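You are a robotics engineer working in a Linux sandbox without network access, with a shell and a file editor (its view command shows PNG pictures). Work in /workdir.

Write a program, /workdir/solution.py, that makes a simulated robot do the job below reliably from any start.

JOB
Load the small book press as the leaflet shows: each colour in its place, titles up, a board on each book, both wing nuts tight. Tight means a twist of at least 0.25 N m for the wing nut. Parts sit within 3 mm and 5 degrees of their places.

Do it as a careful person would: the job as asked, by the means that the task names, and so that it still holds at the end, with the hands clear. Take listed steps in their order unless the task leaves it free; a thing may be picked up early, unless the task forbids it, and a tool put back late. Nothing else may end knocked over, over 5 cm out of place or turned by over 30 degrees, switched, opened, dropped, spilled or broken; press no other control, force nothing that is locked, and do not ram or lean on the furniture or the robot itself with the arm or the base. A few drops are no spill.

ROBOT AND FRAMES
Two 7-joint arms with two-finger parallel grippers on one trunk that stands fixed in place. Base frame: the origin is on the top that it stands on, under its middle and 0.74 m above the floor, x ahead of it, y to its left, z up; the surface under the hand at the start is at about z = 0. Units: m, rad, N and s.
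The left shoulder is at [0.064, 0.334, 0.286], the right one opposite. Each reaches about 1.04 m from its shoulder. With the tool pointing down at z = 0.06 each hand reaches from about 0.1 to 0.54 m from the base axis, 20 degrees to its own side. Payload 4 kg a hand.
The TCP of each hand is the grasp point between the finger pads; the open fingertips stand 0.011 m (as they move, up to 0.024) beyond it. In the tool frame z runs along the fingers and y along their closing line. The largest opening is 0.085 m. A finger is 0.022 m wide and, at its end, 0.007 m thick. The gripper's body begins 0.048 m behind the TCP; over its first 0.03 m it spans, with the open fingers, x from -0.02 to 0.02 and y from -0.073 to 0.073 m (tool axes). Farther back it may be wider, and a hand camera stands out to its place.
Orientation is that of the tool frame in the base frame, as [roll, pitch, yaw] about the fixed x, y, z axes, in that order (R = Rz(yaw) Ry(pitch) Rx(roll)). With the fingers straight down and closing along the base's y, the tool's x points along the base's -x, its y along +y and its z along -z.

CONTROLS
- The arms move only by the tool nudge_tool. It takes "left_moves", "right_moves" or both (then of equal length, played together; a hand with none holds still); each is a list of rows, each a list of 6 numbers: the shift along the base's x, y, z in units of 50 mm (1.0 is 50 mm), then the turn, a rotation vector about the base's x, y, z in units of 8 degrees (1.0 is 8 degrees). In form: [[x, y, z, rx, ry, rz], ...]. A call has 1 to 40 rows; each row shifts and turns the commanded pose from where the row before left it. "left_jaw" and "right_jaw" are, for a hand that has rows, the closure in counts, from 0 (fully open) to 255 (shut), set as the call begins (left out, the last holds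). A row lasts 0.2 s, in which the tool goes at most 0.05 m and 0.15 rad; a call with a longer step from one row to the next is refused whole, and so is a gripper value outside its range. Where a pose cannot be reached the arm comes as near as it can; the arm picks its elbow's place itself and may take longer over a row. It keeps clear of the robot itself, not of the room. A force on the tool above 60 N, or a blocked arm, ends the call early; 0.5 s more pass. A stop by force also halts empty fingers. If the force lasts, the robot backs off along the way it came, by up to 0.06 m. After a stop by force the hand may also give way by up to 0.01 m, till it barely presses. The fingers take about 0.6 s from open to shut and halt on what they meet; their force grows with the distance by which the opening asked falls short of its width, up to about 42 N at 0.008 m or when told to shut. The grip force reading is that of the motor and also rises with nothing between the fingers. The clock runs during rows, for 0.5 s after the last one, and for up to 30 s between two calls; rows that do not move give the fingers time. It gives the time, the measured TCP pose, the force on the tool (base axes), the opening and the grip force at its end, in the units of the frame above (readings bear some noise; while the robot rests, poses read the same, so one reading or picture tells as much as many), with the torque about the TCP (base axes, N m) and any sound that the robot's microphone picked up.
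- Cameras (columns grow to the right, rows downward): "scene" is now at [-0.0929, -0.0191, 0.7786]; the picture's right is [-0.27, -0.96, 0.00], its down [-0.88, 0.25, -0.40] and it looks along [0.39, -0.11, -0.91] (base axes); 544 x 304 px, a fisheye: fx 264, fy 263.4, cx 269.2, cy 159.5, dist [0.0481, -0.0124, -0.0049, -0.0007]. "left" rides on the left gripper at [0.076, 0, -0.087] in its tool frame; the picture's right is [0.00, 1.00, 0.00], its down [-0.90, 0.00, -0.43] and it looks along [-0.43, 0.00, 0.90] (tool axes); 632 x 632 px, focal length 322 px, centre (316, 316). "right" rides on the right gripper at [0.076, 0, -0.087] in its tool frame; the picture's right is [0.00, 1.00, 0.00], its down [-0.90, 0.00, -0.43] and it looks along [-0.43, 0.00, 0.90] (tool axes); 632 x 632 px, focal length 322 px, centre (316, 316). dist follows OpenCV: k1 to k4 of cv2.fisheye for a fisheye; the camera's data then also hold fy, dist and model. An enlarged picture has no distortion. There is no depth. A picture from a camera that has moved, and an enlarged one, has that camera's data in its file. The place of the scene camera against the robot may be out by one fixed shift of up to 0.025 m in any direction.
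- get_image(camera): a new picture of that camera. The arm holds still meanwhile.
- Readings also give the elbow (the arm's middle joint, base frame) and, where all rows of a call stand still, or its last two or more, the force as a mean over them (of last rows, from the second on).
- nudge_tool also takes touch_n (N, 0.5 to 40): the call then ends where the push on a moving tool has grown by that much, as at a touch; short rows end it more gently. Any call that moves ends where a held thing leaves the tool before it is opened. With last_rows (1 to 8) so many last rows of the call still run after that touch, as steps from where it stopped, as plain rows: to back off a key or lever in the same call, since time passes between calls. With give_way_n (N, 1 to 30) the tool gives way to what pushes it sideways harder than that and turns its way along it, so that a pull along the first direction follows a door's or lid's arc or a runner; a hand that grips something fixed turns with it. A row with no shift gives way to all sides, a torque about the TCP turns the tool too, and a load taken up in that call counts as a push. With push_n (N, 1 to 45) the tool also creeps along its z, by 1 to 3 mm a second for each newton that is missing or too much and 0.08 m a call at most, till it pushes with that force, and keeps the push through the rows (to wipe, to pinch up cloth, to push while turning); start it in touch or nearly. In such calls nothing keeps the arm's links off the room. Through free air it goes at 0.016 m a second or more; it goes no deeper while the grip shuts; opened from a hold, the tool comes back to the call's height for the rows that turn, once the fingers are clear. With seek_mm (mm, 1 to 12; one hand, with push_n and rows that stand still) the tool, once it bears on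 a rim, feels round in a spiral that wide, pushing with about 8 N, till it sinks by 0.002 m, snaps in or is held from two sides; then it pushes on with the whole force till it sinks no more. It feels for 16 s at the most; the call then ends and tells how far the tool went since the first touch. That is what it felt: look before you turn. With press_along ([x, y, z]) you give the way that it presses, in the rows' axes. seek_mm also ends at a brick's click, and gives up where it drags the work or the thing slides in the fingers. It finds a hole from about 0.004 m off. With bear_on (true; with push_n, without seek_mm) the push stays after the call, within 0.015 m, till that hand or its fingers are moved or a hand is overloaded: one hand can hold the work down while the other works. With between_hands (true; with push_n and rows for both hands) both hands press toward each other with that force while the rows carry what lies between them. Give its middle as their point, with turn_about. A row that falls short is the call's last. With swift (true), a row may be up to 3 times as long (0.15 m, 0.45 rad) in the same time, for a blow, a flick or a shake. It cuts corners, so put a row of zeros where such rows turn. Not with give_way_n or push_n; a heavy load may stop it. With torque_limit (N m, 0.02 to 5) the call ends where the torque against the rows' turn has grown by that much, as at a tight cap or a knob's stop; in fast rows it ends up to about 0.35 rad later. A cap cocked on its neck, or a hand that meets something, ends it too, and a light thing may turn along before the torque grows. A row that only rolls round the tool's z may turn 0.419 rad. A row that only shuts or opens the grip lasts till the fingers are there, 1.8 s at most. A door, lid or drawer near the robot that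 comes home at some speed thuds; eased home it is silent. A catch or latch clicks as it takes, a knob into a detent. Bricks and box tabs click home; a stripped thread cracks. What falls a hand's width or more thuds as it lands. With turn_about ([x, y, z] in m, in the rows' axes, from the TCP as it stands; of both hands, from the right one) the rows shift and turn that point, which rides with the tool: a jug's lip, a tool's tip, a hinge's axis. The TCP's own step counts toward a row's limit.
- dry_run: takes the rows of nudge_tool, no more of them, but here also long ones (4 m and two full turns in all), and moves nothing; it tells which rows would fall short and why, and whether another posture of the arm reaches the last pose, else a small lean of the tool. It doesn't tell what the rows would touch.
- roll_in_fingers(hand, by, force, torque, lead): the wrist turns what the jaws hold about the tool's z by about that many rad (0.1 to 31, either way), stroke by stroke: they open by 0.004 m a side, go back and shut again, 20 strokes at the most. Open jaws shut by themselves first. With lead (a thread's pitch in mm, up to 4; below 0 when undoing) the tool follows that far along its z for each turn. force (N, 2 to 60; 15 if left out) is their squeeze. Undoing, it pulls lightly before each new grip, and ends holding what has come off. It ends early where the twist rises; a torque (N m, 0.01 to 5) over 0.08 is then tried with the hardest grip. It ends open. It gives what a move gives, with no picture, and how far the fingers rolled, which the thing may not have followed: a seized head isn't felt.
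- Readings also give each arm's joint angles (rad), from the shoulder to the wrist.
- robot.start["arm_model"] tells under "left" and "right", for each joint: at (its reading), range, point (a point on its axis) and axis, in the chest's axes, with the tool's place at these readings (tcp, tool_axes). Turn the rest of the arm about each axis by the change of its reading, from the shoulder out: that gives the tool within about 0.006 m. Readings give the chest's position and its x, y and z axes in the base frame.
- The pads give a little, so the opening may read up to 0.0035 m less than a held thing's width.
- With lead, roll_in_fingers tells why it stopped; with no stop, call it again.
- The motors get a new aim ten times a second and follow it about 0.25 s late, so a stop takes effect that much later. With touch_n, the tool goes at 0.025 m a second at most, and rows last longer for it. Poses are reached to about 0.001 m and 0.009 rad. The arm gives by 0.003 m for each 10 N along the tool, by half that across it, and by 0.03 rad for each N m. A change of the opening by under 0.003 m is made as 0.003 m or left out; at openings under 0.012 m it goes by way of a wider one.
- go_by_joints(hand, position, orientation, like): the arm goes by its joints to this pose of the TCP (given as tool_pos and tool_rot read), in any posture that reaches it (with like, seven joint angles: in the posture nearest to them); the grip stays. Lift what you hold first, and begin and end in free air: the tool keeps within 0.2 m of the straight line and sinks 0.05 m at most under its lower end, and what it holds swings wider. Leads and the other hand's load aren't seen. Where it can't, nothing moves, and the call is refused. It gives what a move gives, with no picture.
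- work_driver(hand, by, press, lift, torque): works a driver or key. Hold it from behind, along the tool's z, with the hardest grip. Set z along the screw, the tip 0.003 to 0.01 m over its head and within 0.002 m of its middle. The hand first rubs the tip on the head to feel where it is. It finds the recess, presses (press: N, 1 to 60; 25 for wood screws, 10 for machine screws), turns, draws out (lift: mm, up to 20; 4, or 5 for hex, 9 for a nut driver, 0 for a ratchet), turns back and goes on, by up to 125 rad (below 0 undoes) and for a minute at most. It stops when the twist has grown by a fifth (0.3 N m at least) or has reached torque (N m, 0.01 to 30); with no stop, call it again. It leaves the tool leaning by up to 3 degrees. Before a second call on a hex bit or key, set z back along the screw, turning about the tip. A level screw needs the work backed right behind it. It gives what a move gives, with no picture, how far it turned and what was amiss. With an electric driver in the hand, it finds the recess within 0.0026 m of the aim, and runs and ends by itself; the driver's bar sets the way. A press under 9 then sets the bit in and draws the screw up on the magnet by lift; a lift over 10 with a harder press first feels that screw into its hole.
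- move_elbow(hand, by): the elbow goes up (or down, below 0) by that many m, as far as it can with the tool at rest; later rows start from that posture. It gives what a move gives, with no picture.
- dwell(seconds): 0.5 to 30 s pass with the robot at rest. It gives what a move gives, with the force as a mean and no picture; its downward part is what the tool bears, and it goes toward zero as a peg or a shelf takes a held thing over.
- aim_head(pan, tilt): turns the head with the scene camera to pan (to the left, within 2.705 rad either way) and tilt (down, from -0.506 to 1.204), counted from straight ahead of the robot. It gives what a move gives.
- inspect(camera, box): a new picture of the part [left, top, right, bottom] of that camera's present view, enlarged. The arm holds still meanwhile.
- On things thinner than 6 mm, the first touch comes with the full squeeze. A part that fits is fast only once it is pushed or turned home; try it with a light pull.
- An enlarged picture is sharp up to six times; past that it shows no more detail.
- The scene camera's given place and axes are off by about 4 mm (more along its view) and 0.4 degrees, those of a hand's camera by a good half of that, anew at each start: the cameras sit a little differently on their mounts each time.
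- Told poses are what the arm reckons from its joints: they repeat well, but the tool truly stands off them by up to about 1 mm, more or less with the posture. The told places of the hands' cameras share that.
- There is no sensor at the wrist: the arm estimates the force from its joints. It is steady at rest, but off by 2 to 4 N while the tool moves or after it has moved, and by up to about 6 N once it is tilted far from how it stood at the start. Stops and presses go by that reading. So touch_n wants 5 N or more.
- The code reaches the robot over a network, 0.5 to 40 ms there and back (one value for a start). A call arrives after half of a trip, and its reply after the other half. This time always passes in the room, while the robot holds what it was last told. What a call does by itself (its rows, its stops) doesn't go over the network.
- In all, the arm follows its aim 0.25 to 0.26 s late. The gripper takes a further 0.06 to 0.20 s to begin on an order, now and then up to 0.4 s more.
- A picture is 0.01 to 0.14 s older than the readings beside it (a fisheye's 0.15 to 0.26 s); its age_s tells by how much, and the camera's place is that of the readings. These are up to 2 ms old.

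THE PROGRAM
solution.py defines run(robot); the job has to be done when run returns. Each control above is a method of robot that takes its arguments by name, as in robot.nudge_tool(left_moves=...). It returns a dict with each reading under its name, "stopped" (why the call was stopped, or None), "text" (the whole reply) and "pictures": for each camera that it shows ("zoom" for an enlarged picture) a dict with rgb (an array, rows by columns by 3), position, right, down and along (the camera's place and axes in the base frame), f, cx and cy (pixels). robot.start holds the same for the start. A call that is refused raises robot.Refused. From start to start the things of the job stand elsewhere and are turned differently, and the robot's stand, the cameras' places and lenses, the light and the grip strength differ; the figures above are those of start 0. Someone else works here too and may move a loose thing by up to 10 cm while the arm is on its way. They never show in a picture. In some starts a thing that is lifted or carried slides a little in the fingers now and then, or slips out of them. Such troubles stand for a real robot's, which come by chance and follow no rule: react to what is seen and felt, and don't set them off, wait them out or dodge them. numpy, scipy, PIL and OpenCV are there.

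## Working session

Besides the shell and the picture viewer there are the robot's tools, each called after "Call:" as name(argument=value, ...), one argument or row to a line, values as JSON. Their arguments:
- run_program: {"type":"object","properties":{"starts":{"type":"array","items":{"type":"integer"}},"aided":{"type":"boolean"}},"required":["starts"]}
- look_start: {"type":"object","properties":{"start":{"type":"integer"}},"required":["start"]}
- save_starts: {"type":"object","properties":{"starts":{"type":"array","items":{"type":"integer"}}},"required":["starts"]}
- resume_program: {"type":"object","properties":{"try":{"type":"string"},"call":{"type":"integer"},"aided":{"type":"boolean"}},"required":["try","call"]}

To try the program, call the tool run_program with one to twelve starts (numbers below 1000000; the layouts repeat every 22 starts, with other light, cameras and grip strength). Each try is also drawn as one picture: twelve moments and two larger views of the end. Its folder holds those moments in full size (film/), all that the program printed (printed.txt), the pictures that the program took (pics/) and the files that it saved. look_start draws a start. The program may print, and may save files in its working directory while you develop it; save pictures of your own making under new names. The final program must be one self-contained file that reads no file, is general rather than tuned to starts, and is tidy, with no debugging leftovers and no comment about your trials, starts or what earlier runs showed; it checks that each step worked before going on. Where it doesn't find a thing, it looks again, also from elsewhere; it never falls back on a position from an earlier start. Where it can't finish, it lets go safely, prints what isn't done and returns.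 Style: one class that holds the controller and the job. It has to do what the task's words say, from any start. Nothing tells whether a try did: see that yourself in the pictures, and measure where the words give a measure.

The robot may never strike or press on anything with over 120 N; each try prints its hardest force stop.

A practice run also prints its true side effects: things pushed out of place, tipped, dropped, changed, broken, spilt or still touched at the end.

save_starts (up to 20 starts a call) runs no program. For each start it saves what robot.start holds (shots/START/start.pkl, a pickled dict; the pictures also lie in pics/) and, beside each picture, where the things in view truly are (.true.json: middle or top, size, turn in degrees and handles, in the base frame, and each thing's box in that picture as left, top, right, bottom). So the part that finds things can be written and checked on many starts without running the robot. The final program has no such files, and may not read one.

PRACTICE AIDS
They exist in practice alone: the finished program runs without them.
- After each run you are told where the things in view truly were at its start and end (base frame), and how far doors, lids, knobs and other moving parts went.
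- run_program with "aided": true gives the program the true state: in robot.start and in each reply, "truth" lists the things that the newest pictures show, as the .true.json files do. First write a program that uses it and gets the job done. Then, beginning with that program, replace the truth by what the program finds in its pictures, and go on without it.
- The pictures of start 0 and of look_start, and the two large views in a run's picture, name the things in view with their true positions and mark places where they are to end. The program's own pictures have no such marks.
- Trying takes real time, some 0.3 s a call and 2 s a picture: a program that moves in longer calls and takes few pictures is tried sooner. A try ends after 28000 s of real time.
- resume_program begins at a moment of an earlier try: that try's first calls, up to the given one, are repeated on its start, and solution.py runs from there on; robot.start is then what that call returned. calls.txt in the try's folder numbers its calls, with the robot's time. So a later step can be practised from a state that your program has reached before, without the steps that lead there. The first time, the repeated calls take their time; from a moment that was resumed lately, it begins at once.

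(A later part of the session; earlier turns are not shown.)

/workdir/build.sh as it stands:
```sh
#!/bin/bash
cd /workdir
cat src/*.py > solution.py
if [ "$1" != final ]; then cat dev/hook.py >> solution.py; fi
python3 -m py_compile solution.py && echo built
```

```bash
cd /workdir && sed -n 1,420p src/e_job.py
```

```text
# ---------------------------------------------------------------- the job

class Failed(Exception):
    """A step that did not work; the text says what was wrong."""


def errand_of(hand, name, opening=0.0, width=0.0):
    """What a hand is in the middle of; origin is where it took the part that it holds."""
    return SimpleNamespace(hand=hand, name=name, opening=opening, width=width, origin=None)


def camera_of(picture):
    pose = frame(*picture["position"])
    axes = np.array([picture["right"], picture["down"], picture["along"]])
    pose[:3, :3] = Rotation.from_matrix(axes.T).as_matrix()
    return pose


def in_units(rows):
    """Rows given in m and rad, as the robot takes them."""
    return (np.array(rows) / np.repeat([0.05, 8 * DEG], 3)).tolist()


def without(items, item):
    return [each for each in items if each is not item]


def other_than(hand):
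    return next(each for each in HANDS if each != hand)


class PressLoader:
    """Drives both arms and their cameras through the leaflet's steps."""

    def __init__(self, robot):
        self.robot, self.state = robot, robot.start
        self.lens = robot.start["pictures"]
        self.aim = {hand: self.tool(hand) for hand in HANDS}  # the commanded poses
        self.mount = {hand: inv(self.tool(hand)) @ camera_of(self.lens[hand]) for hand in HANDS}
        self.mend = {hand: np.eye(4) for hand in HANDS}  # how each camera truly sits on its mount
        self.cast = {hand: np.zeros(2, np.float32) for hand in HANDS}
        self.press = {}  # its pose as each arm reckons it
        self.area = None  # the corners of the rectangle in which the press and the parts were found
        self.spots = []  # where a part may be put down, and the room there: the first places and the trays' middles
        self.loose = []  # the parts that have been seen lying about
        self.last_hunt = np.zeros(2)  # where a lost part was last looked for
        self.missed = []  # those that a close look did not bear out
        self.blocked = []  # the grips at which a finger met something
        self.todo, self.loaded = list(places()), []
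        self.tries = Counter()
        self.errand = None  # what a hand is in the middle of
        self.tight = False

    # ------------------------------------------------------------ readings and moves

    def tool(self, hand):
        pose = frame(*self.state[f"{hand}_tool_pos"])
        pose[:3, :3] = Rotation.from_euler("xyz", self.state[f"{hand}_tool_rot"]).as_matrix()
        return pose

    def width(self, hand):
        return self.state[f"{hand}_grip_width"]

    def holds(self, hand, width):
        return width - 4.5 * MM < self.width(hand) < width + 2 * MM

    def roll(self, hand):
        """The wrist's roll, counted on past half a turn."""
        joint = -HANDS[hand] * self.state[f"{hand}_joint angles"][6]
        return joint + wrap(wrist_roll(hand, self.tool(hand)) - joint)

    def winding(self, hand):
        """How far the shoulder has turned away from where the arm points, as it does bit by bit."""
        return abs(HANDS[hand] * self.state[f"{hand}_joint angles"][0] + bearing(hand, self.tool(hand)))

    def torque(self, hand):
        """The torque about the upright, as the mean of a few readings."""
        readings = [self.state[f"{hand}_wrist_torque"][2]]
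        for _ in range(2):
            self.nudge(hand, np.zeros((1, 6)))
            readings.append(self.state[f"{hand}_wrist_torque"][2])
        return np.mean(readings)

    def nudge(self, hand, rows, opening=None, **options):
        """Plays rows given in m and rad; tells whether they ran to their end."""
        if opening is not None:
            options[f"{hand}_jaw"] = int(np.clip(round((1 - opening / OPEN) * 255), 0, 255))
        for first in range(0, len(rows), 40):
            batch = np.array(rows[first:first + 40], float)
            self.state = self.robot.nudge_tool(**{f"{hand}_moves": in_units(batch)}, **options)
            if self.state["stopped"]:
                self.aim[hand] = self.tool(hand)
                return False
            for row in batch:
                self.aim[hand] = screw(self.aim[hand][:3, 3] + row[:3], row[3:]) @ screw([0, 0, 0], rotvec(self.aim[hand]))
        return True

    def rows_to(self, hand, goals, stride, swing=0.12):
        """Rows along straight lines through the goals; the wrist turns the way that its range allows."""
        rows, start = [], self.aim[hand]
        heading = self.roll(hand) + bearing(hand, start)
        for goal in goals:
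            turn = wrist_roll(hand, goal) + bearing(hand, goal) - heading
            first, last = lean_and_yaw(start), lean_and_yaw(goal)
            last[2] = first[2] + turn + wrap(last[2] - first[2] - turn)
            shift = goal[:3, 3] - start[:3, 3]
            n = int(max(np.linalg.norm(shift) / stride, np.linalg.norm(last - first) / swing)) + 1
            poses = [screw([0, 0, 0], [x, y, 0]) @ frame(yaw=yaw) for x, y, yaw in np.linspace(first, last, n + 1)]
            rows += [np.r_[shift / n, rotvec(b @ inv(a))] for a, b in zip(poses, poses[1:])] + [np.zeros(6)]
            start, heading = goal, heading + turn
        return rows

    def move(self, hand, *goals, opening=None, stride=0.03):
        """Moves through free air."""
        self.nudge(hand, self.rows_to(hand, goals, stride), opening)
        self.aim[hand] = self.tool(hand)
        error = inv(goals[-1]) @ self.tool(hand)
        if self.state["stopped"] or np.linalg.norm(error[:3, 3]) > 6 * MM or angle_of(error) > 0.06:
            raise Failed(f"the {hand} hand did not get to its aim ({self.state['stopped'] or 'out of reach'})")

    def lower(self, hand, goal, stride=1 * MM, force=7):
        """Goes down to the goal or to a touch; tells how far above the goal it ended."""
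        self.nudge(hand, self.rows_to(hand, [goal], stride), touch_n=force)
        return self.tool(hand)[2, 3] - goal[2, 3]

    def descend(self, hand, goal):
        """Goes over the goal and feels its way down to it."""
        self.move(hand, raised(goal, self.aim[hand][2, 3] - goal[2, 3]))
        if self.lower(hand, goal, 5 * MM, 10) > 3 * MM or self.state["stopped"]:
            raise Failed(f"the {hand} hand was stopped on its way down")

    def travel(self, hand, goal, opening=None):
        """Goes straight up, over everything, and straight down to the goal."""
        up, over = overhead(self.aim[hand]), overhead(goal)
        self.move(hand, up, over, opening=opening)
        if over[2, 3] > goal[2, 3] + 1 * MM:
            self.descend(hand, goal)

    def reaches(self, hand, *goals):
        """Whether the arm could travel to the goals, one after the other."""
        stops = [overhead(self.aim[hand])] + [pose for goal in goals for pose in (overhead(goal), goal, overhead(goal))]
        rows = [row for row in self.rows_to(hand, stops, 0.25, 0.8) if row.any()]
        try:
            reply = self.robot.dry_run(**{f"{hand}_moves": in_units(rows)})
        except self.robot.Refused:
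            return False
        return not any("fall short" in key for key in reply)

    def settle(self, hand, goal, points, within):
        """Corrects the pose until points of the tool's frame are within a distance of their aims."""
        for _ in range(5):
            if np.linalg.norm((carry(self.tool(hand), points) - carry(goal, points))[:, :2], axis=1).max() < within:
                return
            self.aim[hand] = self.tool(hand)
            self.move(hand, goal)

    def spin(self, hand, angle, step, **options):
        """Rolls the tool about its own axis, clockwise as seen from above."""
        n = int(np.ceil(abs(angle) / step))
        row = np.r_[np.zeros(3), self.aim[hand][:3, 2] * angle / n]
        return self.nudge(hand, [row] * n + [np.zeros(6)], **options)

    def jaws(self, hand, opening):
        self.nudge(hand, np.zeros((3, 6)), opening)

    def release(self, hand, opening):
        """Opens the fingers and draws the hand straight up."""
        self.jaws(hand, opening)
        self.move(hand, raised(self.aim[hand], min(LOOK_HEIGHT, max(0, 0.2 - self.aim[hand][2, 3]))), stride=0.02)

    def berth(self, hand):
        """Where a hand waits: on its own side of the press, over its tray."""
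        return frame(0.33, self.press[hand][1, 3] + 0.33 * HANDS[hand], 0.27) @ DOWN

    def park(self, hand):
        """Takes a hand to its berth and unwinds the arm there."""
        goal = self.berth(hand)
        if np.linalg.norm(self.tool(hand) - goal) > 0.05:
            self.travel(hand, goal, OPEN)
        if self.winding(hand) > 0.4:
            heading = HANDS[hand] * bearing(hand, goal)
            with suppress(self.robot.Refused):
                self.state = self.robot.go_by_joints(hand=hand, position=goal[:3, 3].tolist(), orientation=[np.pi, 0, 0],
                                                     like=[-heading, 0.02, 0, 1.95, 0, 1.16, heading])
                self.aim[hand] = self.tool(hand)

    def make_room(self, hand):
        """Readies a hand for work: the other one is out of the way, and its own arm not wound up."""
        self.park(other_than(hand))
        if self.winding(hand) > 1:
            self.park(hand)

    # ------------------------------------------------------------ seeing

    def look(self, hand, points=None):
        """A picture from a hand's camera, enlarged to show the points if there are any."""
        if points is None:
            picture = self.robot.get_image(camera=hand)["pictures"][hand]
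        else:
            lens, side = self.lens[hand], len(self.lens[hand]["rgb"])
            seen = carry(inv(self.tool(hand) @ self.mount[hand] @ self.mend[hand]), points)
            uv = np.clip([lens["cx"], lens["cy"]] + lens["f"] * seen[:, :2] / np.maximum(seen[:, 2:], 0.01), 0, side)
            half = int(np.clip(np.ptp(uv, axis=0).max() / 2 + 12, side / 12 + 1, side / 2))
            u, v = np.clip((uv.min(0) + uv.max(0)) / 2, half, side - half).astype(int).tolist()
            picture = self.robot.inspect(camera=hand, box=[u - half, v - half, u + half, v + half])["pictures"]["zoom"]
        view = SimpleNamespace(image=picture["rgb"].astype(np.float32), camera=camera_of(picture) @ self.mend[hand],
                               f=picture["f"], centre=np.array([picture["cx"], picture["cy"]]) - 0.5,
                               clear=np.ones(picture["rgb"].shape[:2], bool), blurred={}, cast=self.cast[hand])
        for box in hand_corners(round(self.width(hand), 3))[:-2]:
            hide(view, carry(self.tool(hand), box))
        return view

    def look_at(self, hand, name, pose):
        return self.look(hand, box_of(pose, size_of(name) + [0.02, 0.02, 0]))

    def orbit(self, hand, point, points, rolls=(-2.1, 0, 2.1)):
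        """Pictures of the points from several sides, with the hand over a point."""
        self.make_room(hand)
        views = []
        for roll in rolls:
            over = pointing_down(hand, [*point[:2], CARRY_HEIGHT], roll)
            self.travel(hand, pointing_down(hand, carry(over, [0.02, 0, 0]), roll), OPEN)
            views.append(self.look(hand, points))
        return views

    def fit_press(self, views, pose, reach=4 * MM):
        return fit(views, pose, press_model(self.loaded), [0.008, 0.008, 0.0007, 0.002, 0.002, 0.06], reach)

    def see_press(self, hand, views):
        """The press's pose as the pictures show it."""
        found = self.fit_press(views, self.press[hand])
        if found.support < SURE:
            raise Failed("the press is not where it was")
        if apart(found.pose @ frame(POST_X), self.press[hand] @ frame(POST_X)) > 1.5 * MM:
            change = level(found.pose) @ inv(self.press[hand])
            self.press = {each: change @ self.press[each] for each in HANDS}
        return found.pose

    def find_press(self):
        """Looks over the table from several places until the press shows."""
        for hand, y in (("left", 0.05), ("right", -0.15), ("left", 0.3), ("right", -0.4)):
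            other = other_than(hand)
            self.travel(other, frame(0.33, np.clip(y + 0.45 * HANDS[other], -0.55, 0.55), 0.31) @ DOWN, OPEN)
            self.travel(hand, frame(0.33, y, 0.31) @ DOWN, OPEN)
            view = self.look(hand)
            for score, pose in search(view, press_stencil(not self.loaded), 0.0, [0.35, y], [0.2, 0.3], 3):
                found = self.fit_press([view], pose, 6 * MM)
                if score > (0.15 if self.loaded else 0.35) and found.support > 0.6:
                    self.press = {each: frame(*found.pose[:2, 3], 0, yaw_of(found.pose)) for each in HANDS}
                    return
        raise Failed("the press is nowhere to be seen")

    def calibrate(self, hand):
        """Finds how the camera sits on the hand, and its colour cast, from the press's paper patches."""
        press = self.press[hand]
        patches = np.vstack([corners(*PATCH * 0.6, BASE[2], x=side * STACK_X) for side in (-1, 1)])
        views = self.orbit(hand, press[:2, 3], carry(press, patches), (-2.1, -0.7, 0.7, 2.1))
        found = fit(views, press, patches_model, [0.01, 0.01, 0.001, 0.002, 0.002, 0.1], 6 * MM,
                    mount_freedom=[0.002] * 3 + [0.003] * 3)
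        if found.support < 0.6:
            raise Failed("the press is not where it was seen")
        self.mend[hand] = self.mend[hand] @ found.mend
        self.press[hand] = level(found.pose)
        paper = grid(np.array([-55, -42, -30, 30, 42, 55]) * MM, np.array([-25, -10, 5]) * MM, BASE[2])
        tints = np.vstack([tint(view, colours_at(view, found.pose, paper)[0]) for view in views])
        self.cast[hand] = (self.cast[hand] + np.median(tints, 0) - PAPER_TINT).astype(np.float32)

    # ------------------------------------------------------------ keeping track of the loose parts

    def missing(self, name):
        return sum(each == name for each, _ in self.todo) - sum(part.name == name for part in self.loose)

    def beyond(self, points):
        """How far points lie outside the area of the work."""
        return np.abs(np.clip(points[..., :2], *self.area) - points[..., :2]).max(-1)

    def believable(self, part):
        """Whether a part could lie there: near the work, not in the press's load, and not where one
        has been looked for in vain before."""
        middle, press = middle_of(part.name, part.pose), self.press["left"]
        load = [SimpleNamespace(name=name, pose=press @ place) for name, place in self.loaded]
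        return ((self.area is None or self.beyond(middle) < 0.12)
                and gaps(press, BASE, middle[None])[0] > 0 and not any(overlap(part, each) for each in load)
                and sum(each.name == part.name and overlap(part, each) for each in self.missed) < 2)

    def wanted(self, part, besides=()):
        """Whether a sighting could be one of the parts that are still unaccounted for."""
        return (self.missing(part.name) > sum(each.name == part.name for each in besides) and self.believable(part)
                and not any(overlap(part, each) for each in [*self.loose, *besides]))

    def survey(self, names):
        """Looks over both trays, and then closely at whatever may be a missing part."""
        guesses = []
        for hand in HANDS:
            self.park(hand)
        for hand in HANDS:
            view = self.look(hand)
            guesses += [SimpleNamespace(name=name, pose=pose, score=score, hand=hand) for name in names
                        for score, pose in search(view, part_stencil(name), TRAY_FLOOR, [0.35, view.camera[1, 3]],
                                                  [0.16, 0.25], 10 if name == "board" else 5)]
        parts = []
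        for guess in sorted(guesses, key=lambda guess: -guess.score):
            if self.wanted(guess, [part for part in parts if part.merit > CERTAIN]):
                view = self.look_at(guess.hand, guess.name, guess.pose)
                parts.append(measure([view], guess.name, guess.pose, [0.005, 0.005, 0.002, 0.01, 0.01, 0.15], 3 * MM))
        for part in sorted(parts, key=lambda part: -part.merit):
            if part.merit > SURE and part.support > 0.6 and self.wanted(part):
                self.loose.append(part)

    def hunt(self, name, point):
        """Looks from several sides for a part that may lie, lean or stand anyhow near a point."""
        point, half = np.clip(point[:2], *self.area), 0.12 if name == "beam" else 0.11
        self.last_hunt = point
        hand = self.hands_for(point)[0]
        views = self.orbit(hand, point, corners(half + 0.03, half + 0.03, 0.02, *point))
        tops = [box_of(pose, size)[:, 2].max() for pose, size in self.solids(hand, posts=False)
                if gaps(pose, size, np.r_[point, pose[2, 3]][None])[0] < half]
        floors = [TRAY_FLOOR] + list(np.unique(np.round(np.array(tops) / 0.008)) * 0.008)
        ways = [(rest, TRAY_FLOOR) for rest in RESTS[kind_of(name)][1:]] + [((0, 0), floor) for floor in floors]
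        guesses = [guess for (rest, floor), view in product(ways, views)
                   for guess in search(view, part_stencil(name, rest), floor, point, half, 6 if name == "board" else 2)]
        parts = []
        for _, pose in sorted(guesses, key=lambda guess: -guess[0]):
            guess = SimpleNamespace(name=name, pose=pose)
            if len(parts) < 60 and not any(part.merit > 0.7 and overlap(guess, part) for part in parts):
                parts.append(measure(views, name, pose, [0.01, 0.01, 0.01, 0.25, 0.25, 0.25], 7 * MM))
        checked = [part for part in self.loose if part.name == name]
        for part in sorted(parts, key=lambda part: -part.merit):
            if part.merit > SURE and self.missing(name) > 0 and self.believable(part) and not any(overlap(part, each) for each in checked):
                checked.append(part)
                views = self.orbit(hand, np.clip(part.pose[:2, 3], *self.area), box_of(part.pose, size_of(name) + 0.01), (1, -1))
                part = max((measure(views, name, part.pose @ turned(name, *turn), [0.005, 0.005, 0.005, 0.1, 0.1, 0.1], 3 * MM)
                            for turn in product((0, -9, 9), repeat=2)), key=lambda each: each.support)
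                if part.support > CERTAIN and part.merit > SURE:  # it outranks older sightings in its place
                    self.loose = [each for each in self.loose if not overlap(part, each)] + [part]

    def locate(self, name):
        """The loose parts of a name, the highest first; they are looked for if none is known."""
        if not any(part.name == name for part in self.loose):
            self.survey([name])
        low, high = self.area
        points = low + np.array(list(product(np.linspace(0, 1, 3), np.linspace(0, 1, 6)))) * (high - low)
        for point in sorted(points, key=lambda point: np.linalg.norm(point - self.last_hunt)):
            if not any(part.name == name for part in self.loose):
                self.hunt(name, point)
        parts = [part for part in self.loose if part.name == name]
        if not parts:
            self.missed = []
            raise Failed(f"the {name} is nowhere to be seen")
        return sorted(parts, key=lambda part: -round(middle_of(name, part.pose)[2] / 0.006))

    # ------------------------------------------------------------ choosing a grip

    def hands_for(self, point):
        return sorted(HANDS, key=lambda hand: HANDS[hand] * (self.press[hand][1, 3] - point[1]))

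    def solids(self, hand, but=None, posts=True):
        """The press, its load and the loose parts, as boxes with their poses."""
        press = self.press[hand]
        solids = [(press, BASE), (press @ frame(0, FENCE_Y, BASE[2]), FENCE)]
        solids += [(press @ frame(side * POST_X), np.array([7 * MM, 7 * MM, POST_TOP])) for side in (-1, 1) if posts]
        solids += [(press @ place, size_of(name)) for name, place in self.loaded]
        return solids + [(part.pose, size_of(part.name)) for part in without(self.loose, but)]

    def obstacles(self, hand, but=None):
        return np.vstack([cloud(pose, size) for pose, size in self.solids(hand, but)])

    def covered(self, name, pose):
        """Whether a loose part lies on a part in this pose."""
        size = size_of(name)
        return any(middle_of(each.name, each.pose)[2] > middle_of(name, pose)[2] + 4 * MM
                   and gaps(raised(pose, 6 * MM), size, cloud(each.pose, size_of(each.name))).min() < -1 * MM
                   for each in self.loose)

    def effort(self, hand, tool):
        """What a pose costs the arm, and for reaching out to where other things may stand."""
        cost = strain(hand, tool)
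        if cost >= NO_WAY:
            return cost
        points = carry(tool, hand_corners(OPEN)).reshape(-1, 3)
        excess = (self.beyond(points) - np.minimum(0.07 + 0.7 * points[:, 2], 0.17)).max()
        return cost + strain(hand, overhead(tool)) + max(0, excess) / 0.015

    def plan(self, hand, part, goals, exact):
        """Chooses a grip on a part and one of the goals for it, which come with their costs."""
        if self.covered(part.name, part.pose):
            return None
        points = self.obstacles(hand, part)
        goals = [goal for goal in goals if exact or gaps(goal[0], size_of(part.name), points).min() > 4 * MM]
        options = []
        for grip in grips(kind_of(part.name)):
            take = part.pose @ grip.pose
            cost = grip.awkward + self.effort(hand, take) if grip.exact or not exact else NO_WAY
            if cost < NO_WAY and not any(apart(take, each) < 0.045 and abs(take[:3, 1] @ each[:3, 1]) > 0.9 for each in self.blocked):
                cost += crowding(take, grip.width, floor_of(part.name, part.pose), points)
                options += [(cost + extra + self.effort(hand, goal @ grip.pose), grip, goal)
                            for goal, extra in goals if cost < NO_WAY]
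        queue = [(cost, number, False) for number, (cost, _, _) in enumerate(options) if cost < NO_WAY]
        heapq.heapify(queue)
        refusals = 0
        while queue and queue[0][0] < NO_WAY and refusals < 12:
            cost, number, complete = heapq.heappop(queue)
            _, grip, goal = options[number]
            if not complete:
                cost += crowding(goal @ grip.pose, grip.width, floor_of(part.name, goal), points)
                heapq.heappush(queue, (cost, number, True))
                continue
            self.make_room(hand)
            if self.reaches(hand, part.pose @ grip.pose, goal @ grip.pose):
                return SimpleNamespace(hand=hand, part=part, grip=grip, goal=goal)
            refusals += 1
        return None

    # ------------------------------------------------------------ taking a part

    def confirm(self, hand, part, least):
        """Measures a part from close by, and forgets it if it is not there."""
        view = self.look_at(hand, part.name, part.pose)
```

```bash
cd /workdir && sed -n 420,820p src/e_job.py
```

```text
        view = self.look_at(hand, part.name, part.pose)
        found = measure([view], part.name, part.pose, [0.005, 0.005, 0.001, 0.007, 0.007, 0.1])
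        if found.support < least:
            self.loose, self.missed = without(self.loose, part), self.missed + [part]
            raise Failed(f"the {part.name} is not where it was seen")
        change = inv(part.pose) @ found.pose
        part.pose = level(found.pose) if tilt_of(found.pose) < 1.5 * DEG else found.pose
        return change

    def take(self, plan):
        """Grips a part and tells where it is in the tool's frame, or nothing if it needs a new plan."""
        hand, part, grip = plan.hand, plan.part, plan.grip
        opening = min(grip.width + 10 * MM, OPEN)
        self.errand = errand_of(hand, part.name, opening, grip.width)
        self.blocked.append(part.pose @ grip.pose)  # unless the hand gets there
        self.travel(hand, raised(self.blocked[-1], LOOK_HEIGHT), opening)
        self.blocked.pop()
        if angle_of(self.confirm(hand, part, CERTAIN)) > 12 * DEG:
            self.errand = None
            return None
        goal = part.pose @ grip.pose
        self.move(hand, raised(goal, LOOK_HEIGHT))
        short = self.lower(hand, goal, 4 * MM)
        if np.linalg.norm(self.confirm(hand, part, SURE)[:3, 3]) > 4 * MM:
            raise Failed(f"the {part.name} has shifted")
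        if short > 1.5 * MM:  # a finger stands on something, such as a tray's rim
            growth = fingertip(grip.width) - fingertip(opening)
            if short + growth > size_of(part.name)[2] - TIP_RISE[kind_of(part.name)] - 2.5 * MM:
                self.blocked.append(goal)
                raise Failed(f"the fingers met something beside the {part.name}")
            self.move(hand, raised(self.tool(hand), growth))
        self.jaws(hand, grip.width - 10 * MM)
        self.loose = without(self.loose, part)
        if not self.holds(hand, grip.width):
            raise Failed(f"the {part.name} is not in the fingers")
        self.errand.origin = self.tool(hand)
        held = inv(self.tool(hand)) @ part.pose
        return frame(y=-middle_of(part.name, held)[1]) @ held

    def in_hand(self, hand, view, name, held):
        """Measures where a held part is in the tool's frame; it may have slid or swung."""
        tool, closing = self.tool(hand), np.abs(held[1, :2])
        freedom = np.r_[0.005 - 0.002 * closing, 0.002, 0.012 + 0.04 * closing, {"nut": 0.1, "collar": 1e-6}.get(name, 0.03)]
        model = cover_model if name in BOOKS else MODELS[name]
        found = fit([view], tool @ held, model, freedom, 3 * MM)
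        if found.support < FULL:
            pivot = frame(z=fingertip(self.width(hand)) - 3 * MM)
            slips = [pivot @ screw([0, 0, slide], [0, swing, 0]) @ inv(pivot)
                     for slide, swing in product((0, 4 * MM), (0, -0.12, 0.12, -0.25, 0.25))]
            other = max((fit([view], tool @ slip @ held, model, freedom) for slip in slips), key=lambda each: each.support)
            found = other if other.support > min(found.support + 0.15, FULL) else found
        if found.support < SURE:
            raise Failed(f"the {name} does not show in the fingers")
        hide(view, box_of(found.pose, size_of(name)))
        return inv(tool) @ found.pose

    def put_down(self, hand, goal):
        """Lays what a hand holds on the table or in a tray, and draws the fingers out along their length."""
        self.travel(hand, raised(goal, 0.05))
        self.lower(hand, raised(goal, -3 * MM), 2 * MM)
        self.errand.origin = None
        self.jaws(hand, self.errand.opening)
        self.move(hand, self.aim[hand] @ frame(z=-0.025), stride=5 * MM)

    def free_spots(self, hand, part, rests):
        """Poses in which a part could be laid down, with their costs."""
        spots = [spot for spot, room in self.spots if np.all(room[:2] > size_of(part.name)[:2] - 5 * MM)
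                 and all(apart(spot, each.pose) > 0.035 for each in without(self.loose, part))]
        spots.sort(key=lambda spot: apart(spot, part.pose))
        for spot, rest, yaw in product(spots[:3], rests, range(0, 360, 30)):
            pose = level(spot) @ frame(yaw=yaw * DEG) @ resting(part.name, *rest)
            outward = pose[:2, 3] - SHOULDER[:2] * [1, HANDS[hand]]
            facing_arm = abs(pose[:2, 2] @ outward) / np.linalg.norm(outward)
            changed = apart(pose, part.pose) > 0.02 or angle_of(inv(pose) @ part.pose) > 20 * DEG
            if changed and self.beyond(box_of(pose, size_of(part.name))).max() < 0.042:
                yield pose, 3 * apart(spot, part.pose) + 0.5 * (yaw % 180 != 0) + 2 * facing_arm

    def rearrange(self, part):
        """Moves a part to a free spot and lays it right side up, or as near to that as the wrist can
        turn it in one go. Tells whether there was a way."""
        flat = [(0, 0)] + [(180, 0)] * (kind_of(part.name) not in ("book", "nut"))
        choices = [flat]
        for lean in (45, 90):
            turns = [(lean, 0), (-lean, 0)] + [(0, lean), (0, -lean)] * (kind_of(part.name) in SLABS)
            if tilt_of(part.pose) > (lean + 15) * DEG:
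                choices.append([(roll + over, pitch) for roll, pitch in turns for over, _ in flat])
        for rests, hand in product(choices, self.hands_for(part.pose[:2, 3])):
            if plan := self.plan(hand, part, list(self.free_spots(hand, part, rests)), exact=False):
                if (held := self.take(plan)) is not None:
                    self.put_down(hand, plan.goal @ inv(held))
                return True
        return False

    def make_way(self, part):
        """Does something about a part that cannot be loaded as it lies, or about what is in its way."""
        size = size_of(part.name)
        near = [each for each in without(self.loose, part)
                if gaps(part.pose, size, cloud(each.pose, size_of(each.name))).min() < 0.04]
        near.sort(key=lambda each: apart(each.pose, part.pose))
        if not any(self.rearrange(each) for each in [part] + near):
            self.blocked = []
            raise Failed(f"there is no way to grip the {part.name}")

    # ------------------------------------------------------------ putting it in its place

    def stack(self, hand, name, held, place):
        """Lays a book or a board on its stack."""
        self.travel(hand, overhead(self.press[hand] @ place @ inv(held)))
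        view = self.look(hand)
        held = self.in_hand(hand, view, name, held)
        target = self.see_press(hand, [view]) @ place
        if crowding(target @ inv(held), self.errand.width, floor_of(name, target) - 2 * MM, self.obstacles(hand)) >= NO_WAY:
            raise Failed(f"the {name} has slid too far in the fingers")
        self.descend(hand, raised(target @ inv(held), 6 * MM))
        held = self.in_hand(hand, self.look(hand, box_of(self.tool(hand) @ held, size_of(name))), name, held)
        goal = target @ inv(held)
        self.move(hand, raised(goal, 3 * MM))
        for tries_left in (3, 2, 1, 0):
            self.lower(hand, raised(self.aim[hand], goal[2, 3] - self.tool(hand)[2, 3] - 1.5 * MM))
            miss = (self.tool(hand) @ held - target)[:3, 3]
            if np.hypot(*miss[:2]) < 0.8 * MM or not tries_left:
                break
            self.nudge(hand, [[0, 0, 3.5 * MM, 0, 0, 0], [*-0.8 * miss[:2], 0, 0, 0, 0], [0] * 6])
        if miss[2] > 2.5 * MM or not self.holds(hand, self.errand.width):
            raise Failed(f"the {name} did not come down on its stack")

    def sight_post(self, hand, name, held, top):
        """Holds a part beside the posts, and measures it and the tip of a post in one picture."""
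        aside = frame(0, 0.035, -0.012) if name == "beam" else frame(-0.04, 0, -0.012)
        self.travel(hand, self.press[hand] @ top @ inv(held) @ aside)
        press, side = self.press[hand], np.sign(top[0, 3])
        if name == "beam":
            view = self.look(hand)
            held = self.in_hand(hand, view, name, held)
            press = self.see_press(hand, [view])
            side = np.sign(carry(inv(press), view.camera[:3, 3])[0])
        tip, part = press @ frame(side * POST_X, 0, POST_TOP - 0.015), box_of(self.tool(hand) @ held, size_of(name))
        if name == "beam":
            view = self.look(hand, box_of(tip, np.array([0.06, 0.06, 0.015])))
            hide(view, part)
        else:
            view = self.look(hand, np.vstack([box_of(tip, np.full(3, 0.015)), part]))
            held = self.in_hand(hand, view, name, held)
        found = fit([view], press, lambda eye: join(post_strokes(eye, side * POST_X, POST_TOP - 14 * MM)),
                    [0.003, 0.003, 0.0004, 1e-6, 1e-6, 1e-6], 2.5 * MM)
        if found.support < 0.4:
            raise Failed("the post is not where it was")
        return found.pose, held

    def thread(self, hand, name, held, place):
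        """Lowers the beam, a collar or a nut over the posts as far as it slides; tells where it then is."""
        top = raised(place, POST_TOP - place[2, 3])
        for _ in range(3):
            press, held = self.sight_post(hand, name, held, top)
            goal = press @ top @ inv(held)
            self.move(hand, raised(goal, 8 * MM))
            holes = carry(held, [[side * POST_X * (name == "beam"), 0, 0] for side in (-1, 1)])
            self.settle(hand, raised(goal, 3 * MM), holes, 0.4 * MM)
            if self.lower(hand, raised(goal, -5.5 * MM)) < 2 * MM:
                break
        else:
            raise Failed(f"the {name} does not go over the post")
        if name == "nut":
            depth = 11 * MM - self.lower(hand, raised(goal, -11 * MM), force=6)
            return raised(press @ top, -depth)
        goal = press @ place @ inv(held)
        self.lower(hand, raised(goal, 3 * MM), 3 * MM, 10)
        if self.lower(hand, raised(goal, -2 * MM)) > 8 * MM or not self.holds(hand, self.errand.width):
            raise Failed(f"the {name} did not come down to its place")
        return press @ place

    def press_home(self, hand):
        """Presses the beam onto both stacks with shut fingers, since it may hang tilted on the posts."""
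        name, place = self.loaded[-1]
        top, heading = self.press[hand] @ place @ frame(z=size_of(name)[2]), yaw_of(self.aim[hand])
        self.jaws(hand, 0)
        for side in (-1, 1):
            goal = frame(*carry(top, [side * 55 * MM, 0, fingertip(0)]), heading) @ DOWN
            self.move(hand, raised(goal, 0.04))
            self.lower(hand, raised(goal, 12 * MM), 5 * MM)
            high = self.lower(hand, raised(goal, -2.5 * MM), force=25) - 2.5 * MM
            self.move(hand, raised(goal, 0.04))
            if high > 3 * MM:
                self.todo.insert(0, self.loaded.pop())
                self.loose.append(SimpleNamespace(name=name, pose=self.press[hand] @ place))
                raise Failed("the beam does not lie on both stacks")
        self.travel(hand, overhead(self.aim[hand]), self.errand.opening)

    def review(self, hand, views, entries):
        """Measures loaded parts; one that does not lie in its place is to be done again."""
        press = self.see_press(hand, views)
        for entry in entries:
            name, place = entry
            part = measure(views, name, press @ place, [0.005, 0.005, 0.001, 0.005, 0.005, 0.1])
            error = inv(press @ place) @ part.pose
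            tolerance = (min(1.4 + 0.4 * self.tries[len(self.loaded) - 1], 2.6) if kind_of(name) in SLABS else 4) * MM
            if part.support < SURE or np.hypot(*error[:2, 3]) > tolerance or angle_of(error) > 3.5 * DEG:
                if len(views) == 1:
                    return self.review(hand, self.orbit_press(hand), entries)
                self.loaded, self.todo = without(self.loaded, entry), [entry] + self.todo
                if part.support > CERTAIN:
                    self.loose.append(part)
                else:
                    self.hunt(name, part.pose[:2, 3])

    def orbit_press(self, hand):
        return self.orbit(hand, self.press[hand][:2, 3], box_of(self.press[hand], np.r_[BASE[:2], POST_TOP]))

    def load(self, name, place):
        """Takes a part to its place, or else does what has to be done before it can be."""
        parts = self.locate(name)
        plans = (self.plan(hand, part, [(self.press[hand] @ place @ turned(name, *turn), 0) for turn in ALIKE[kind_of(name)]], True)
                 for part in parts for hand in self.hands_for(part.pose[:2, 3]))
        plan = next(filter(None, plans), None)
        if plan is None:
            self.make_way(parts[0])
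            return
        if (held := self.take(plan)) is None:
            return
        hand, placed = plan.hand, inv(self.press[plan.hand]) @ plan.goal
        if kind_of(name) in SLABS:
            self.stack(hand, name, held, placed)
        else:
            pose = self.thread(hand, name, held, placed)
        self.errand.origin = None
        self.loaded.append(self.todo.pop(0))
        if name == "nut":
            self.run_down(hand, pose, 7 * np.pi)
        else:
            self.release(hand, plan.grip.width + 8 * MM)
            if name == "beam":
                self.press_home(hand)
            self.review(hand, [self.look(hand, box_of(self.press[hand], BASE))], self.loaded[-1:])
        self.errand = None

    # ------------------------------------------------------------ the wing nuts

    def see_nut(self, hand, entry):
        """The pose of a nut on its post. Its height shows in where the post's tip stands in its bore."""
        seat = self.press[hand] @ entry[1]
        self.travel(hand, pointing_down(hand, [*seat[:2, 3], CARRY_HEIGHT + 0.01], 0.7), PAST_WINGS)
        view = self.look(hand, box_of(seat, np.array([0.052, 0.052, 0.03])))
        nut = nut_on_post(view, seat)
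        if nut is None:
            self.loaded, self.todo = without(self.loaded, entry), [entry]
            raise Failed("a wing nut is not on its post")
        return nut

    def reach_nut(self, hand, nut):
        """Brings the open fingers down to both sides of a nut's hub."""
        self.errand = errand_of(hand, None, PAST_WINGS)
        self.jaws(hand, PAST_WINGS)
        grip = min((nut @ frame(z=TIP_RISE["nut"] + fingertip(2 * HUB_RADIUS), yaw=yaw) @ DOWN for yaw in (0, np.pi)),
                   key=lambda grip: abs(wrist_roll(hand, grip) - 0.8))
        self.descend(hand, grip)
        self.settle(hand, grip, np.zeros((1, 3)), 0.4 * MM)

    def grip_nut(self, hand):
        self.jaws(hand, 0)
        if not self.holds(hand, 2 * HUB_RADIUS):
            raise Failed("the wing nut is not in the fingers")

    def run_down(self, hand, nut, angle):
        """Turns a nut by its hub, stroke by stroke, through an angle or until it resists."""
        self.reach_nut(hand, nut)
        free = True
        while angle > 0.05 and free:
            if self.roll(hand) < -1.2:
                self.spin(hand, -np.pi, 0.4)
            self.grip_nut(hand)
            stroke_angle = min(angle, self.roll(hand) + np.pi / 2)
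            self.nudge(hand, [[0, 0, -THREAD_PITCH * stroke_angle / (2 * np.pi), 0, 0, 0]])
            free = self.spin(hand, stroke_angle, 0.2, torque_limit=TWIST_AIM)
            self.jaws(hand, PAST_WINGS)
            angle -= stroke_angle
        self.move(hand, overhead(self.aim[hand]), stride=0.02)

    def pull_tight(self, hand, nut):
        """Turns a nut in short steps until it resists hard, and tells the twist that it then holds.
        The fingers may slip round the hub until they bear on the wings."""
        self.reach_nut(hand, nut)
        self.grip_nut(hand)
        angle = 0.0
        while (torque := self.state[f"{hand}_wrist_torque"][2]) < TWIST_AIM and angle < 1.8:
            step = 0.06 if torque < TWIST_AIM / 2 else 0.03
            self.spin(hand, step, step)
            angle += step
        loaded = self.torque(hand)
        self.jaws(hand, PAST_WINGS)
        twist = loaded - self.torque(hand)
        self.move(hand, overhead(self.aim[hand]), stride=0.02)
        return twist

    def tighten(self):
        """Runs both nuts down to just over their collars, then tightens them by turns so that the beam stays level."""
        nuts = self.loaded[-2:]
        hand = min(HANDS, key=lambda hand: max(abs(np.linalg.norm(from_shoulder(hand, self.press[hand] @ place @ DOWN)) - 0.45)
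                                               for _, place in nuts))
        tight_in_a_row = 0
        for visit in range(20):
            self.make_room(hand)
            entry = nuts[visit % 2]
            nut = self.see_nut(hand, entry)
            gap = nut[2, 3] - (self.press[hand] @ entry[1])[2, 3]
            if gap > (1.5 if visit > 5 else 0.6) * MM:
                self.run_down(hand, nut, gap / THREAD_PITCH * 2 * np.pi)
                tight_in_a_row = 0
            else:
                tight_in_a_row = tight_in_a_row + 1 if self.pull_tight(hand, nut) > TWIST_TIGHT else 0
            if tight_in_a_row == 3:
                self.tight, self.errand = True, None
                return
        raise Failed("the wing nuts do not come tight")

    # ------------------------------------------------------------ the whole job

    def prepare(self):
        self.find_press()
        for hand in HANDS:
            self.calibrate(hand)
        self.survey(dict(self.todo))
        grouped = [part.pose for part in self.loose if sum(apart(part.pose, each.pose) < 0.13 for each in self.loose) > 1]
        points = np.array(grouped + [self.berth(hand) for hand in HANDS])[:, :2, 3]
        self.area = points.min(0), points.max(0)
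        self.loose = list(filter(self.believable, self.loose))
        self.spots = [(part.pose, size_of(part.name)) for part in self.loose]
        for hand in HANDS:
            if tray := [box_of(*spot) for spot in self.spots if self.hands_for(spot[0][:2, 3])[0] == hand]:
                low, high = np.min(tray, (0, 1)), np.max(tray, (0, 1))
                self.spots.append((frame(*(low + high)[:2] / 2, TRAY_FLOOR), high - low + 0.03))

    def let_go(self):
        """Puts back what a hand still holds, and draws the hand up; tells where a part may be now."""
        hand, origin = self.errand.hand, self.errand.origin
        if origin is not None and self.holds(hand, self.errand.width):
            self.put_down(hand, origin)
        self.release(hand, self.errand.opening)
        return carry(self.tool(hand), [0, 0, 0.03])

    def recover(self):
        """After a setback or a rearranging: lets go, looks where the part has got to, and checks the press and its load."""
        point = self.let_go()
        errand, self.errand = self.errand, None
        if errand.name and self.missing(errand.name) > 0:
            self.hunt(errand.name, point)
        views = self.orbit_press(errand.hand)
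        if self.fit_press(views, self.press[errand.hand]).support < SURE:
            self.find_press()
            views = self.orbit_press(errand.hand)
        self.review(errand.hand, views, [entry for entry in self.loaded[-3:] if self.uppermost(entry)])

    def uppermost(self, entry):
        name, place = entry
        return (kind_of(name) in SLABS and not self.covered(name, self.press["left"] @ place)
                and not any(over[2, 3] > place[2, 3] and over[0, 3] * place[0, 3] >= 0 for _, over in self.loaded))

    def work(self):
        while not self.tight:
            step = len(self.loaded) if self.spots else "start"
            self.tries[step] += 1
            try:
                if self.errand:
                    self.recover()
                elif not self.spots:
                    self.prepare()
                elif self.todo:
                    self.load(*self.todo[0])
                else:
                    self.tighten()
            except (Failed, self.robot.Refused) as failure:
                print(f"Setback: {failure}.")
                self.tries[step] += 4 * (self.errand is None)
            if self.tries[step] > 16 and not self.tight:
                return

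    def run(self):
        self.work()
        try:
            if self.errand:
                self.let_go()
            for hand in self.press:
                self.park(hand)
        except (Failed, self.robot.Refused) as failure:
            print(f"The hands are not parked: {failure}.")
        if self.tight:
            print("The press is loaded and both wing nuts are tight.")
        else:
            print("Not done: " + "".join(f"load the {name}, " for name, _ in self.todo) + "tighten the wing nuts.")


def run(robot):
    PressLoader(robot).run()
```

```bash
cd /workdir && ./build.sh
```

```text
built
```

Call:
run_program(
  starts=[18,19,20,21],
)

```text
start 18: the program ran to its end; ended at 1229 s after 761 calls; force stops 0; side effects: none; picture: runs/031_start18/film.png
truly, at the start (base frame, m): small book press middle [0.326, -0.156, 0.066], turned -164.0 degrees; miniature book middle [0.36, 0.155, 0.011], turned -89.0 degrees; pressing board middle [0.256, -0.329, 0.009], turned -89.0 degrees; miniature book middle [0.263, 0.238, 0.011], turned -94.0 degrees; pressing board middle [0.261, -0.411, 0.009], turned -86.0 degrees; miniature book middle [0.261, 0.074, 0.011], turned -90.0 degrees; pressing board middle [0.266, -0.493, 0.009], turned -84.0 degrees; miniature book middle [0.359, 0.073, 0.011], turned -89.0 degrees; pressing board middle [0.354, -0.323, 0.009], turned -89.0 degrees; miniature book middle [0.262, 0.156, 0.011], turned -94.0 degrees; pressing board middle [0.359, -0.405, 0.009], turned -86.0 degrees; miniature book middle [0.361, 0.237, 0.011], turned -90.0 degrees; pressing board middle [0.364, -0.487, 0.009], turned -84.0 degrees; press beam middle [0.442, -0.4, 0.013], turned -87.0 degrees;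 steel collar middle [0.44, 0.18, 0.009], turned -91.0 degrees; steel collar middle [0.44, 0.13, 0.009], turned -91.0 degrees
truly, at the end (base frame, m): small book press middle [0.326, -0.156, 0.066], turned -165.0 degrees; miniature book middle [0.367, -0.145, 0.029], turned -165.0 degrees; pressing board middle [0.365, -0.144, 0.086], turned 15.0 degrees; pressing board middle [0.286, -0.167, 0.063], turned 15.0 degrees; miniature book middle [0.368, -0.145, 0.052], turned -164.0 degrees; pressing board middle [0.285, -0.167, 0.04], turned 16.0 degrees; miniature book middle [0.287, -0.167, 0.052], turned -164.0 degrees; pressing board middle [0.285, -0.166, 0.086], turned 16.0 degrees; miniature book middle [0.367, -0.144, 0.075], turned -165.0 degrees; pressing board middle [0.366, -0.144, 0.063], turned 15.0 degrees; miniature book middle [0.287, -0.167, 0.075], turned -164.0 degrees; pressing board middle [0.367, -0.145, 0.04], turned 15.0 degrees; press beam middle [0.325, -0.155, 0.1], turned 15.0 degrees; steel collar middle [0.425, -0.129, 0.113], turned -105.0 degrees; steel collar middle [0.228, -0.183, 0.113], turned -135.0 degrees; wing nut middle [0.228, -0.183, 0.129], turned -116.0 degrees
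[45] survey 4s 17 least merit 0.75
[761] The press is loaded and both wing nuts are tight.
Jr5 | Jl15 | Jr25 | bla -1.1,0.8/0.5/0.99 | g3.2@105 | g2.8@106 | g-0.0@72 | T0.35 | g-0.4@22 | T0.38 | g-0.1@2 | T0.79 | g-0.4@132 | T0.52 | g-0.2@171 | T0.96 | Jl761 least confirms [(0.68, 'nut', 431), (0.82, 'boa', 89), (0.82, 'boa', 108), (0.82, 'boa', 169)]
calls 761 cpu 25

start 19: the program ran to its end; ended at 1356 s after 838 calls; force stops 0; side effects: none; picture: runs/031_start19/film.png
truly, at the start (base frame, m): small book press middle [0.351, -0.144, 0.066], turned 177.0 degrees; miniature book middle [0.354, 0.151, 0.011], turned -86.0 degrees; pressing board middle [0.264, -0.324, 0.009], turned -98.0 degrees; miniature book middle [0.253, 0.229, 0.011], turned -91.0 degrees; pressing board middle [0.255, -0.406, 0.009], turned -95.0 degrees; miniature book middle [0.259, 0.065, 0.011], turned -87.0 degrees; pressing board middle [0.246, -0.487, 0.009], turned -93.0 degrees; miniature book middle [0.357, 0.069, 0.011], turned -86.0 degrees; pressing board middle [0.361, -0.335, 0.009], turned -98.0 degrees; miniature book middle [0.256, 0.147, 0.011], turned -91.0 degrees; pressing board middle [0.352, -0.416, 0.009], turned -95.0 degrees; miniature book middle [0.35, 0.233, 0.011], turned -87.0 degrees; pressing board middle [0.343, -0.498, 0.009], turned -93.0 degrees; press beam middle [0.435, -0.426, 0.013], turned -96.0 degrees; steel collar middle [0.433, 0.179, 0.009], turned -88.0 degrees; steel collar middle [0.435, 0.129, 0.009], turned -88.0 degrees
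truly, at the end (base frame, m): small book press middle [0.352, -0.144, 0.066], turned 177.0 degrees; miniature book middle [0.394, -0.148, 0.029], turned 176.0 degrees; pressing board middle [0.394, -0.147, 0.086], turned -3.0 degrees; pressing board middle [0.394, -0.146, 0.063], turned -3.0 degrees; miniature book middle [0.395, -0.146, 0.052], turned 177.0 degrees; pressing board middle [0.31, -0.142, 0.063], turned -3.0 degrees; miniature book middle [0.311, -0.142, 0.052], turned 177.0 degrees; pressing board middle [0.308, -0.142, 0.086], turned -3.0 degrees; miniature book middle [0.395, -0.146, 0.075], turned 176.0 degrees; pressing board middle [0.394, -0.148, 0.04], turned -3.0 degrees; miniature book middle [0.31, -0.142, 0.075], turned 177.0 degrees; pressing board middle [0.31, -0.141, 0.04], turned -3.0 degrees; press beam middle [0.352, -0.144, 0.1], turned -4.0 degrees; steel collar middle [0.25, -0.138, 0.113], turned -121.0 degrees; steel collar middle [0.453, -0.151, 0.113], turned -121.0 degrees; wing nut middle [0.454, -0.15, 0.13], turned 153.0 degrees
[44] survey 4s 17 least merit 0.72
[838] The press is loaded and both wing nuts are tight.
Jr5 | Jl15 | Jr25 | Jl509 | g3.3@87 | g2.8@87 | Jr581 | g0.0@47 | T0.25 | g0.3@179 | T0.19 | g-0.2@159 | T0.55 | g-0.3@107 | T0.44 | g-0.3@155 | T1.06 | g-0.3@39 | T1.21 | g-0.7@153 | T0.96 least confirms [(0.77, 'boa', 256), (0.81, 'nut', 382), (0.82, 'boa', 88), (0.82, 'boa', 176)]
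calls 838 cpu 27

start 20: the program ran to its end; ended at 2751 s after 2054 calls; force stops 0; side effects: none; picture: runs/031_start20/film.png
truly, at the start (base frame, m): small book press middle [0.299, -0.121, 0.066], turned -155.0 degrees; miniature book middle [0.37, 0.17, 0.011], turned -88.0 degrees; pressing board middle [0.266, -0.304, 0.009], turned -95.0 degrees; miniature book middle [0.272, 0.252, 0.011], turned -93.0 degrees; pressing board middle [0.261, -0.385, 0.009], turned -92.0 degrees; miniature book middle [0.272, 0.088, 0.011], turned -89.0 degrees; pressing board middle [0.257, -0.467, 0.009], turned -90.0 degrees; miniature book middle [0.37, 0.088, 0.011], turned -88.0 degrees; pressing board middle [0.363, -0.308, 0.009], turned -95.0 degrees; miniature book middle [0.272, 0.17, 0.011], turned -93.0 degrees; pressing board middle [0.359, -0.39, 0.009], turned -92.0 degrees; miniature book middle [0.37, 0.252, 0.011], turned -89.0 degrees; pressing board middle [0.355, -0.472, 0.009], turned -90.0 degrees; press beam middle [0.442, -0.395, 0.013], turned -93.0 degrees; steel collar middle [0.45, 0.195, 0.009], turned -90.0 degrees; steel collar middle [0.45, 0.145, 0.009], turned -90.0 degrees
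truly, at the end (base frame, m): small book press middle [0.299, -0.121, 0.066], turned -156.0 degrees; miniature book middle [0.338, -0.105, 0.029], turned -156.0 degrees; pressing board middle [0.337, -0.104, 0.063], turned 25.0 degrees; pressing board middle [0.337, -0.105, 0.086], turned 24.0 degrees; miniature book middle [0.338, -0.105, 0.052], turned -156.0 degrees; pressing board middle [0.261, -0.14, 0.086], turned 25.0 degrees; miniature book middle [0.261, -0.139, 0.052], turned -155.0 degrees; pressing board middle [0.261, -0.14, 0.04], turned 25.0 degrees; miniature book middle [0.338, -0.105, 0.075], turned -156.0 degrees; pressing board middle [0.337, -0.105, 0.04], turned 24.0 degrees; miniature book middle [0.262, -0.139, 0.075], turned -155.0 degrees; pressing board middle [0.261, -0.14, 0.063], turned 25.0 degrees; press beam middle [0.298, -0.122, 0.1], turned 25.0 degrees; steel collar middle [0.392, -0.08, 0.113], turned -126.0 degrees; steel collar middle [0.206, -0.164, 0.113], turned -127.0 degrees; wing nut middle [0.206, -0.164, 0.129], turned -139.0 degrees
[43] survey 4s 17 least merit 0.70
[131] Setback: the green is not where it was seen.
[143] hunt green [0.299 0.087] 9s [([0.272, 0.087, 0.004], 0, 0.9)]
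[1242] Setback: the wing nuts do not come tight.
[1850] Setback: the wing nuts do not come tight.
[2054] The press is loaded and both wing nuts are tight.
Jl14 | Jl23 | Jl44 | blu -1.2,1.0/0.4/0.93 | Jl86 | Jl106 | Jl193 | Jl213 | Jl234 | Jl276 | Jl296 | Jl318 | Jl352 | g3.3@112 | g2.8@118 | g-0.0@71 | T0.31 | g-0.2@29 | T0.16 | g-0.8@19 | T0.56 | g-0.4@141 | T0.50 | g0.1@19 | T0.34 | g-0.4@96 | T0.23 | g0.1@19 | T0.46 | g-0.5@85 | T0.53 | g0.1@18 | T0.19 | g-0.5@79 | T0.43 | g-0.3@18 | T0.29 | g-0.4@63 | T0.32 | g-0.1@17 | T0.38 | g-0.6@60 | T0.36 | g0.1@18 | T0.23 | g-0.7@56 | T0.40 | g0.1@18 | T0.22 | g-0.5@51 | T0.26 | g-0.9@17 | T0.33 | g-0.6@50 | T0.22 | g-0.2@17 | T0.19 | g-0.8@49 | T0.53 | g0.1@17 | T0.99 | g-0.7@46 | T0.32 | g-0.2@15 | T0.28 | g-0.7@45 | T0.49 | g-0.3@15 | T0.65 | g-0.7@45 | T0.33 | g-0.5@14 | T0.46 | g-0.7@42 | T0.44 | g-0.8@14 | T0.52 | g-0.5@41 | T1.02 | g-0.2@14 | T0.33 | g-0.7@41 | T0.48 | g-0.7@14 | T0.32 | g-0.6@41 | T0.47 | g-0.3@13 | T0.36 | g-0.5@41 | T0.11 | g-0.3@13 | T0.58 | g-0.6@41 | T0.32 | g0.1@13 | T0.38 | g-0.5@41 | T0.52 | g-0.7@13 | T0.66 | g-0.7@41 | T0.66 | Jl2054 least confirms [(0.65, 'gre', 131), (0.79, 'nut', 402), (0.82, 'boa', 91), (0.82, 'boa', 218)]
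calls 2054 cpu 56

start 21: the program ran to its end; ended at 1274 s after 758 calls; force stops 0; side effects: none; picture: runs/031_start21/film.png
truly, at the start (base frame, m): small book press middle [0.313, -0.1, 0.066], turned -162.0 degrees; miniature book middle [0.357, 0.157, 0.011], turned -85.0 degrees; pressing board middle [0.272, -0.328, 0.009], turned -92.0 degrees; miniature book middle [0.254, 0.233, 0.011], turned -90.0 degrees; pressing board middle [0.272, -0.41, 0.009], turned -89.0 degrees; miniature book middle [0.264, 0.07, 0.011], turned -86.0 degrees; pressing board middle [0.272, -0.492, 0.009], turned -87.0 degrees; miniature book middle [0.362, 0.076, 0.011], turned -85.0 degrees; pressing board middle [0.37, -0.328, 0.009], turned -92.0 degrees; miniature book middle [0.259, 0.151, 0.011], turned -90.0 degrees; pressing board middle [0.37, -0.41, 0.009], turned -89.0 degrees; miniature book middle [0.352, 0.239, 0.011], turned -86.0 degrees; pressing board middle [0.37, -0.492, 0.009], turned -87.0 degrees; press beam middle [0.453, -0.41, 0.013], turned -90.0 degrees; steel collar middle [0.435, 0.187, 0.009], turned -87.0 degrees; steel collar middle [0.438, 0.137, 0.009], turned -87.0 degrees
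truly, at the end (base frame, m): small book press middle [0.313, -0.099, 0.066], turned -162.0 degrees; miniature book middle [0.353, -0.087, 0.029], turned -162.0 degrees; pressing board middle [0.352, -0.087, 0.063], turned 18.0 degrees; pressing board middle [0.273, -0.112, 0.063], turned 19.0 degrees; miniature book middle [0.353, -0.086, 0.052], turned -162.0 degrees; pressing board middle [0.272, -0.112, 0.086], turned 19.0 degrees; miniature book middle [0.274, -0.112, 0.052], turned -162.0 degrees; pressing board middle [0.353, -0.087, 0.04], turned 18.0 degrees; miniature book middle [0.353, -0.086, 0.075], turned -162.0 degrees; pressing board middle [0.353, -0.086, 0.086], turned 18.0 degrees; miniature book middle [0.273, -0.112, 0.075], turned -162.0 degrees; pressing board middle [0.273, -0.113, 0.04], turned 18.0 degrees; press beam middle [0.313, -0.099, 0.1], turned 18.0 degrees; steel collar middle [0.411, -0.068, 0.113], turned -99.0 degrees; steel collar middle [0.217, -0.131, 0.113], turned -129.0 degrees; wing nut middle [0.41, -0.068, 0.129], turned 90.0 degrees
[43] survey 4s 17 least merit 0.77
[758] The press is loaded and both wing nuts are tight.
Jr4 | Jl14 | blu -0.2,-5.7/0.2/1.00 | blu 0.1,-6.2/0.1/1.00 | Jl89 | Jl109 | Jl129 | boa 0.7,-1.5/0.1/0.78 | boa 0.5,-1.2/0.2/0.98 | col -0.8,1.1/0.0/0.93 | g3.3@123 | g2.8@111 | g0.0@63 | T0.20 | g-0.7@23 | T0.47 | g-0.2@158 | T0.61 | g-0.2@152 | T0.82 | Jl758 least confirms [(0.82, 'blu', 67), (0.82, 'boa', 114), (0.82, 'boa', 134), (0.82, 'boa', 197)]
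calls 758 cpu 28
```

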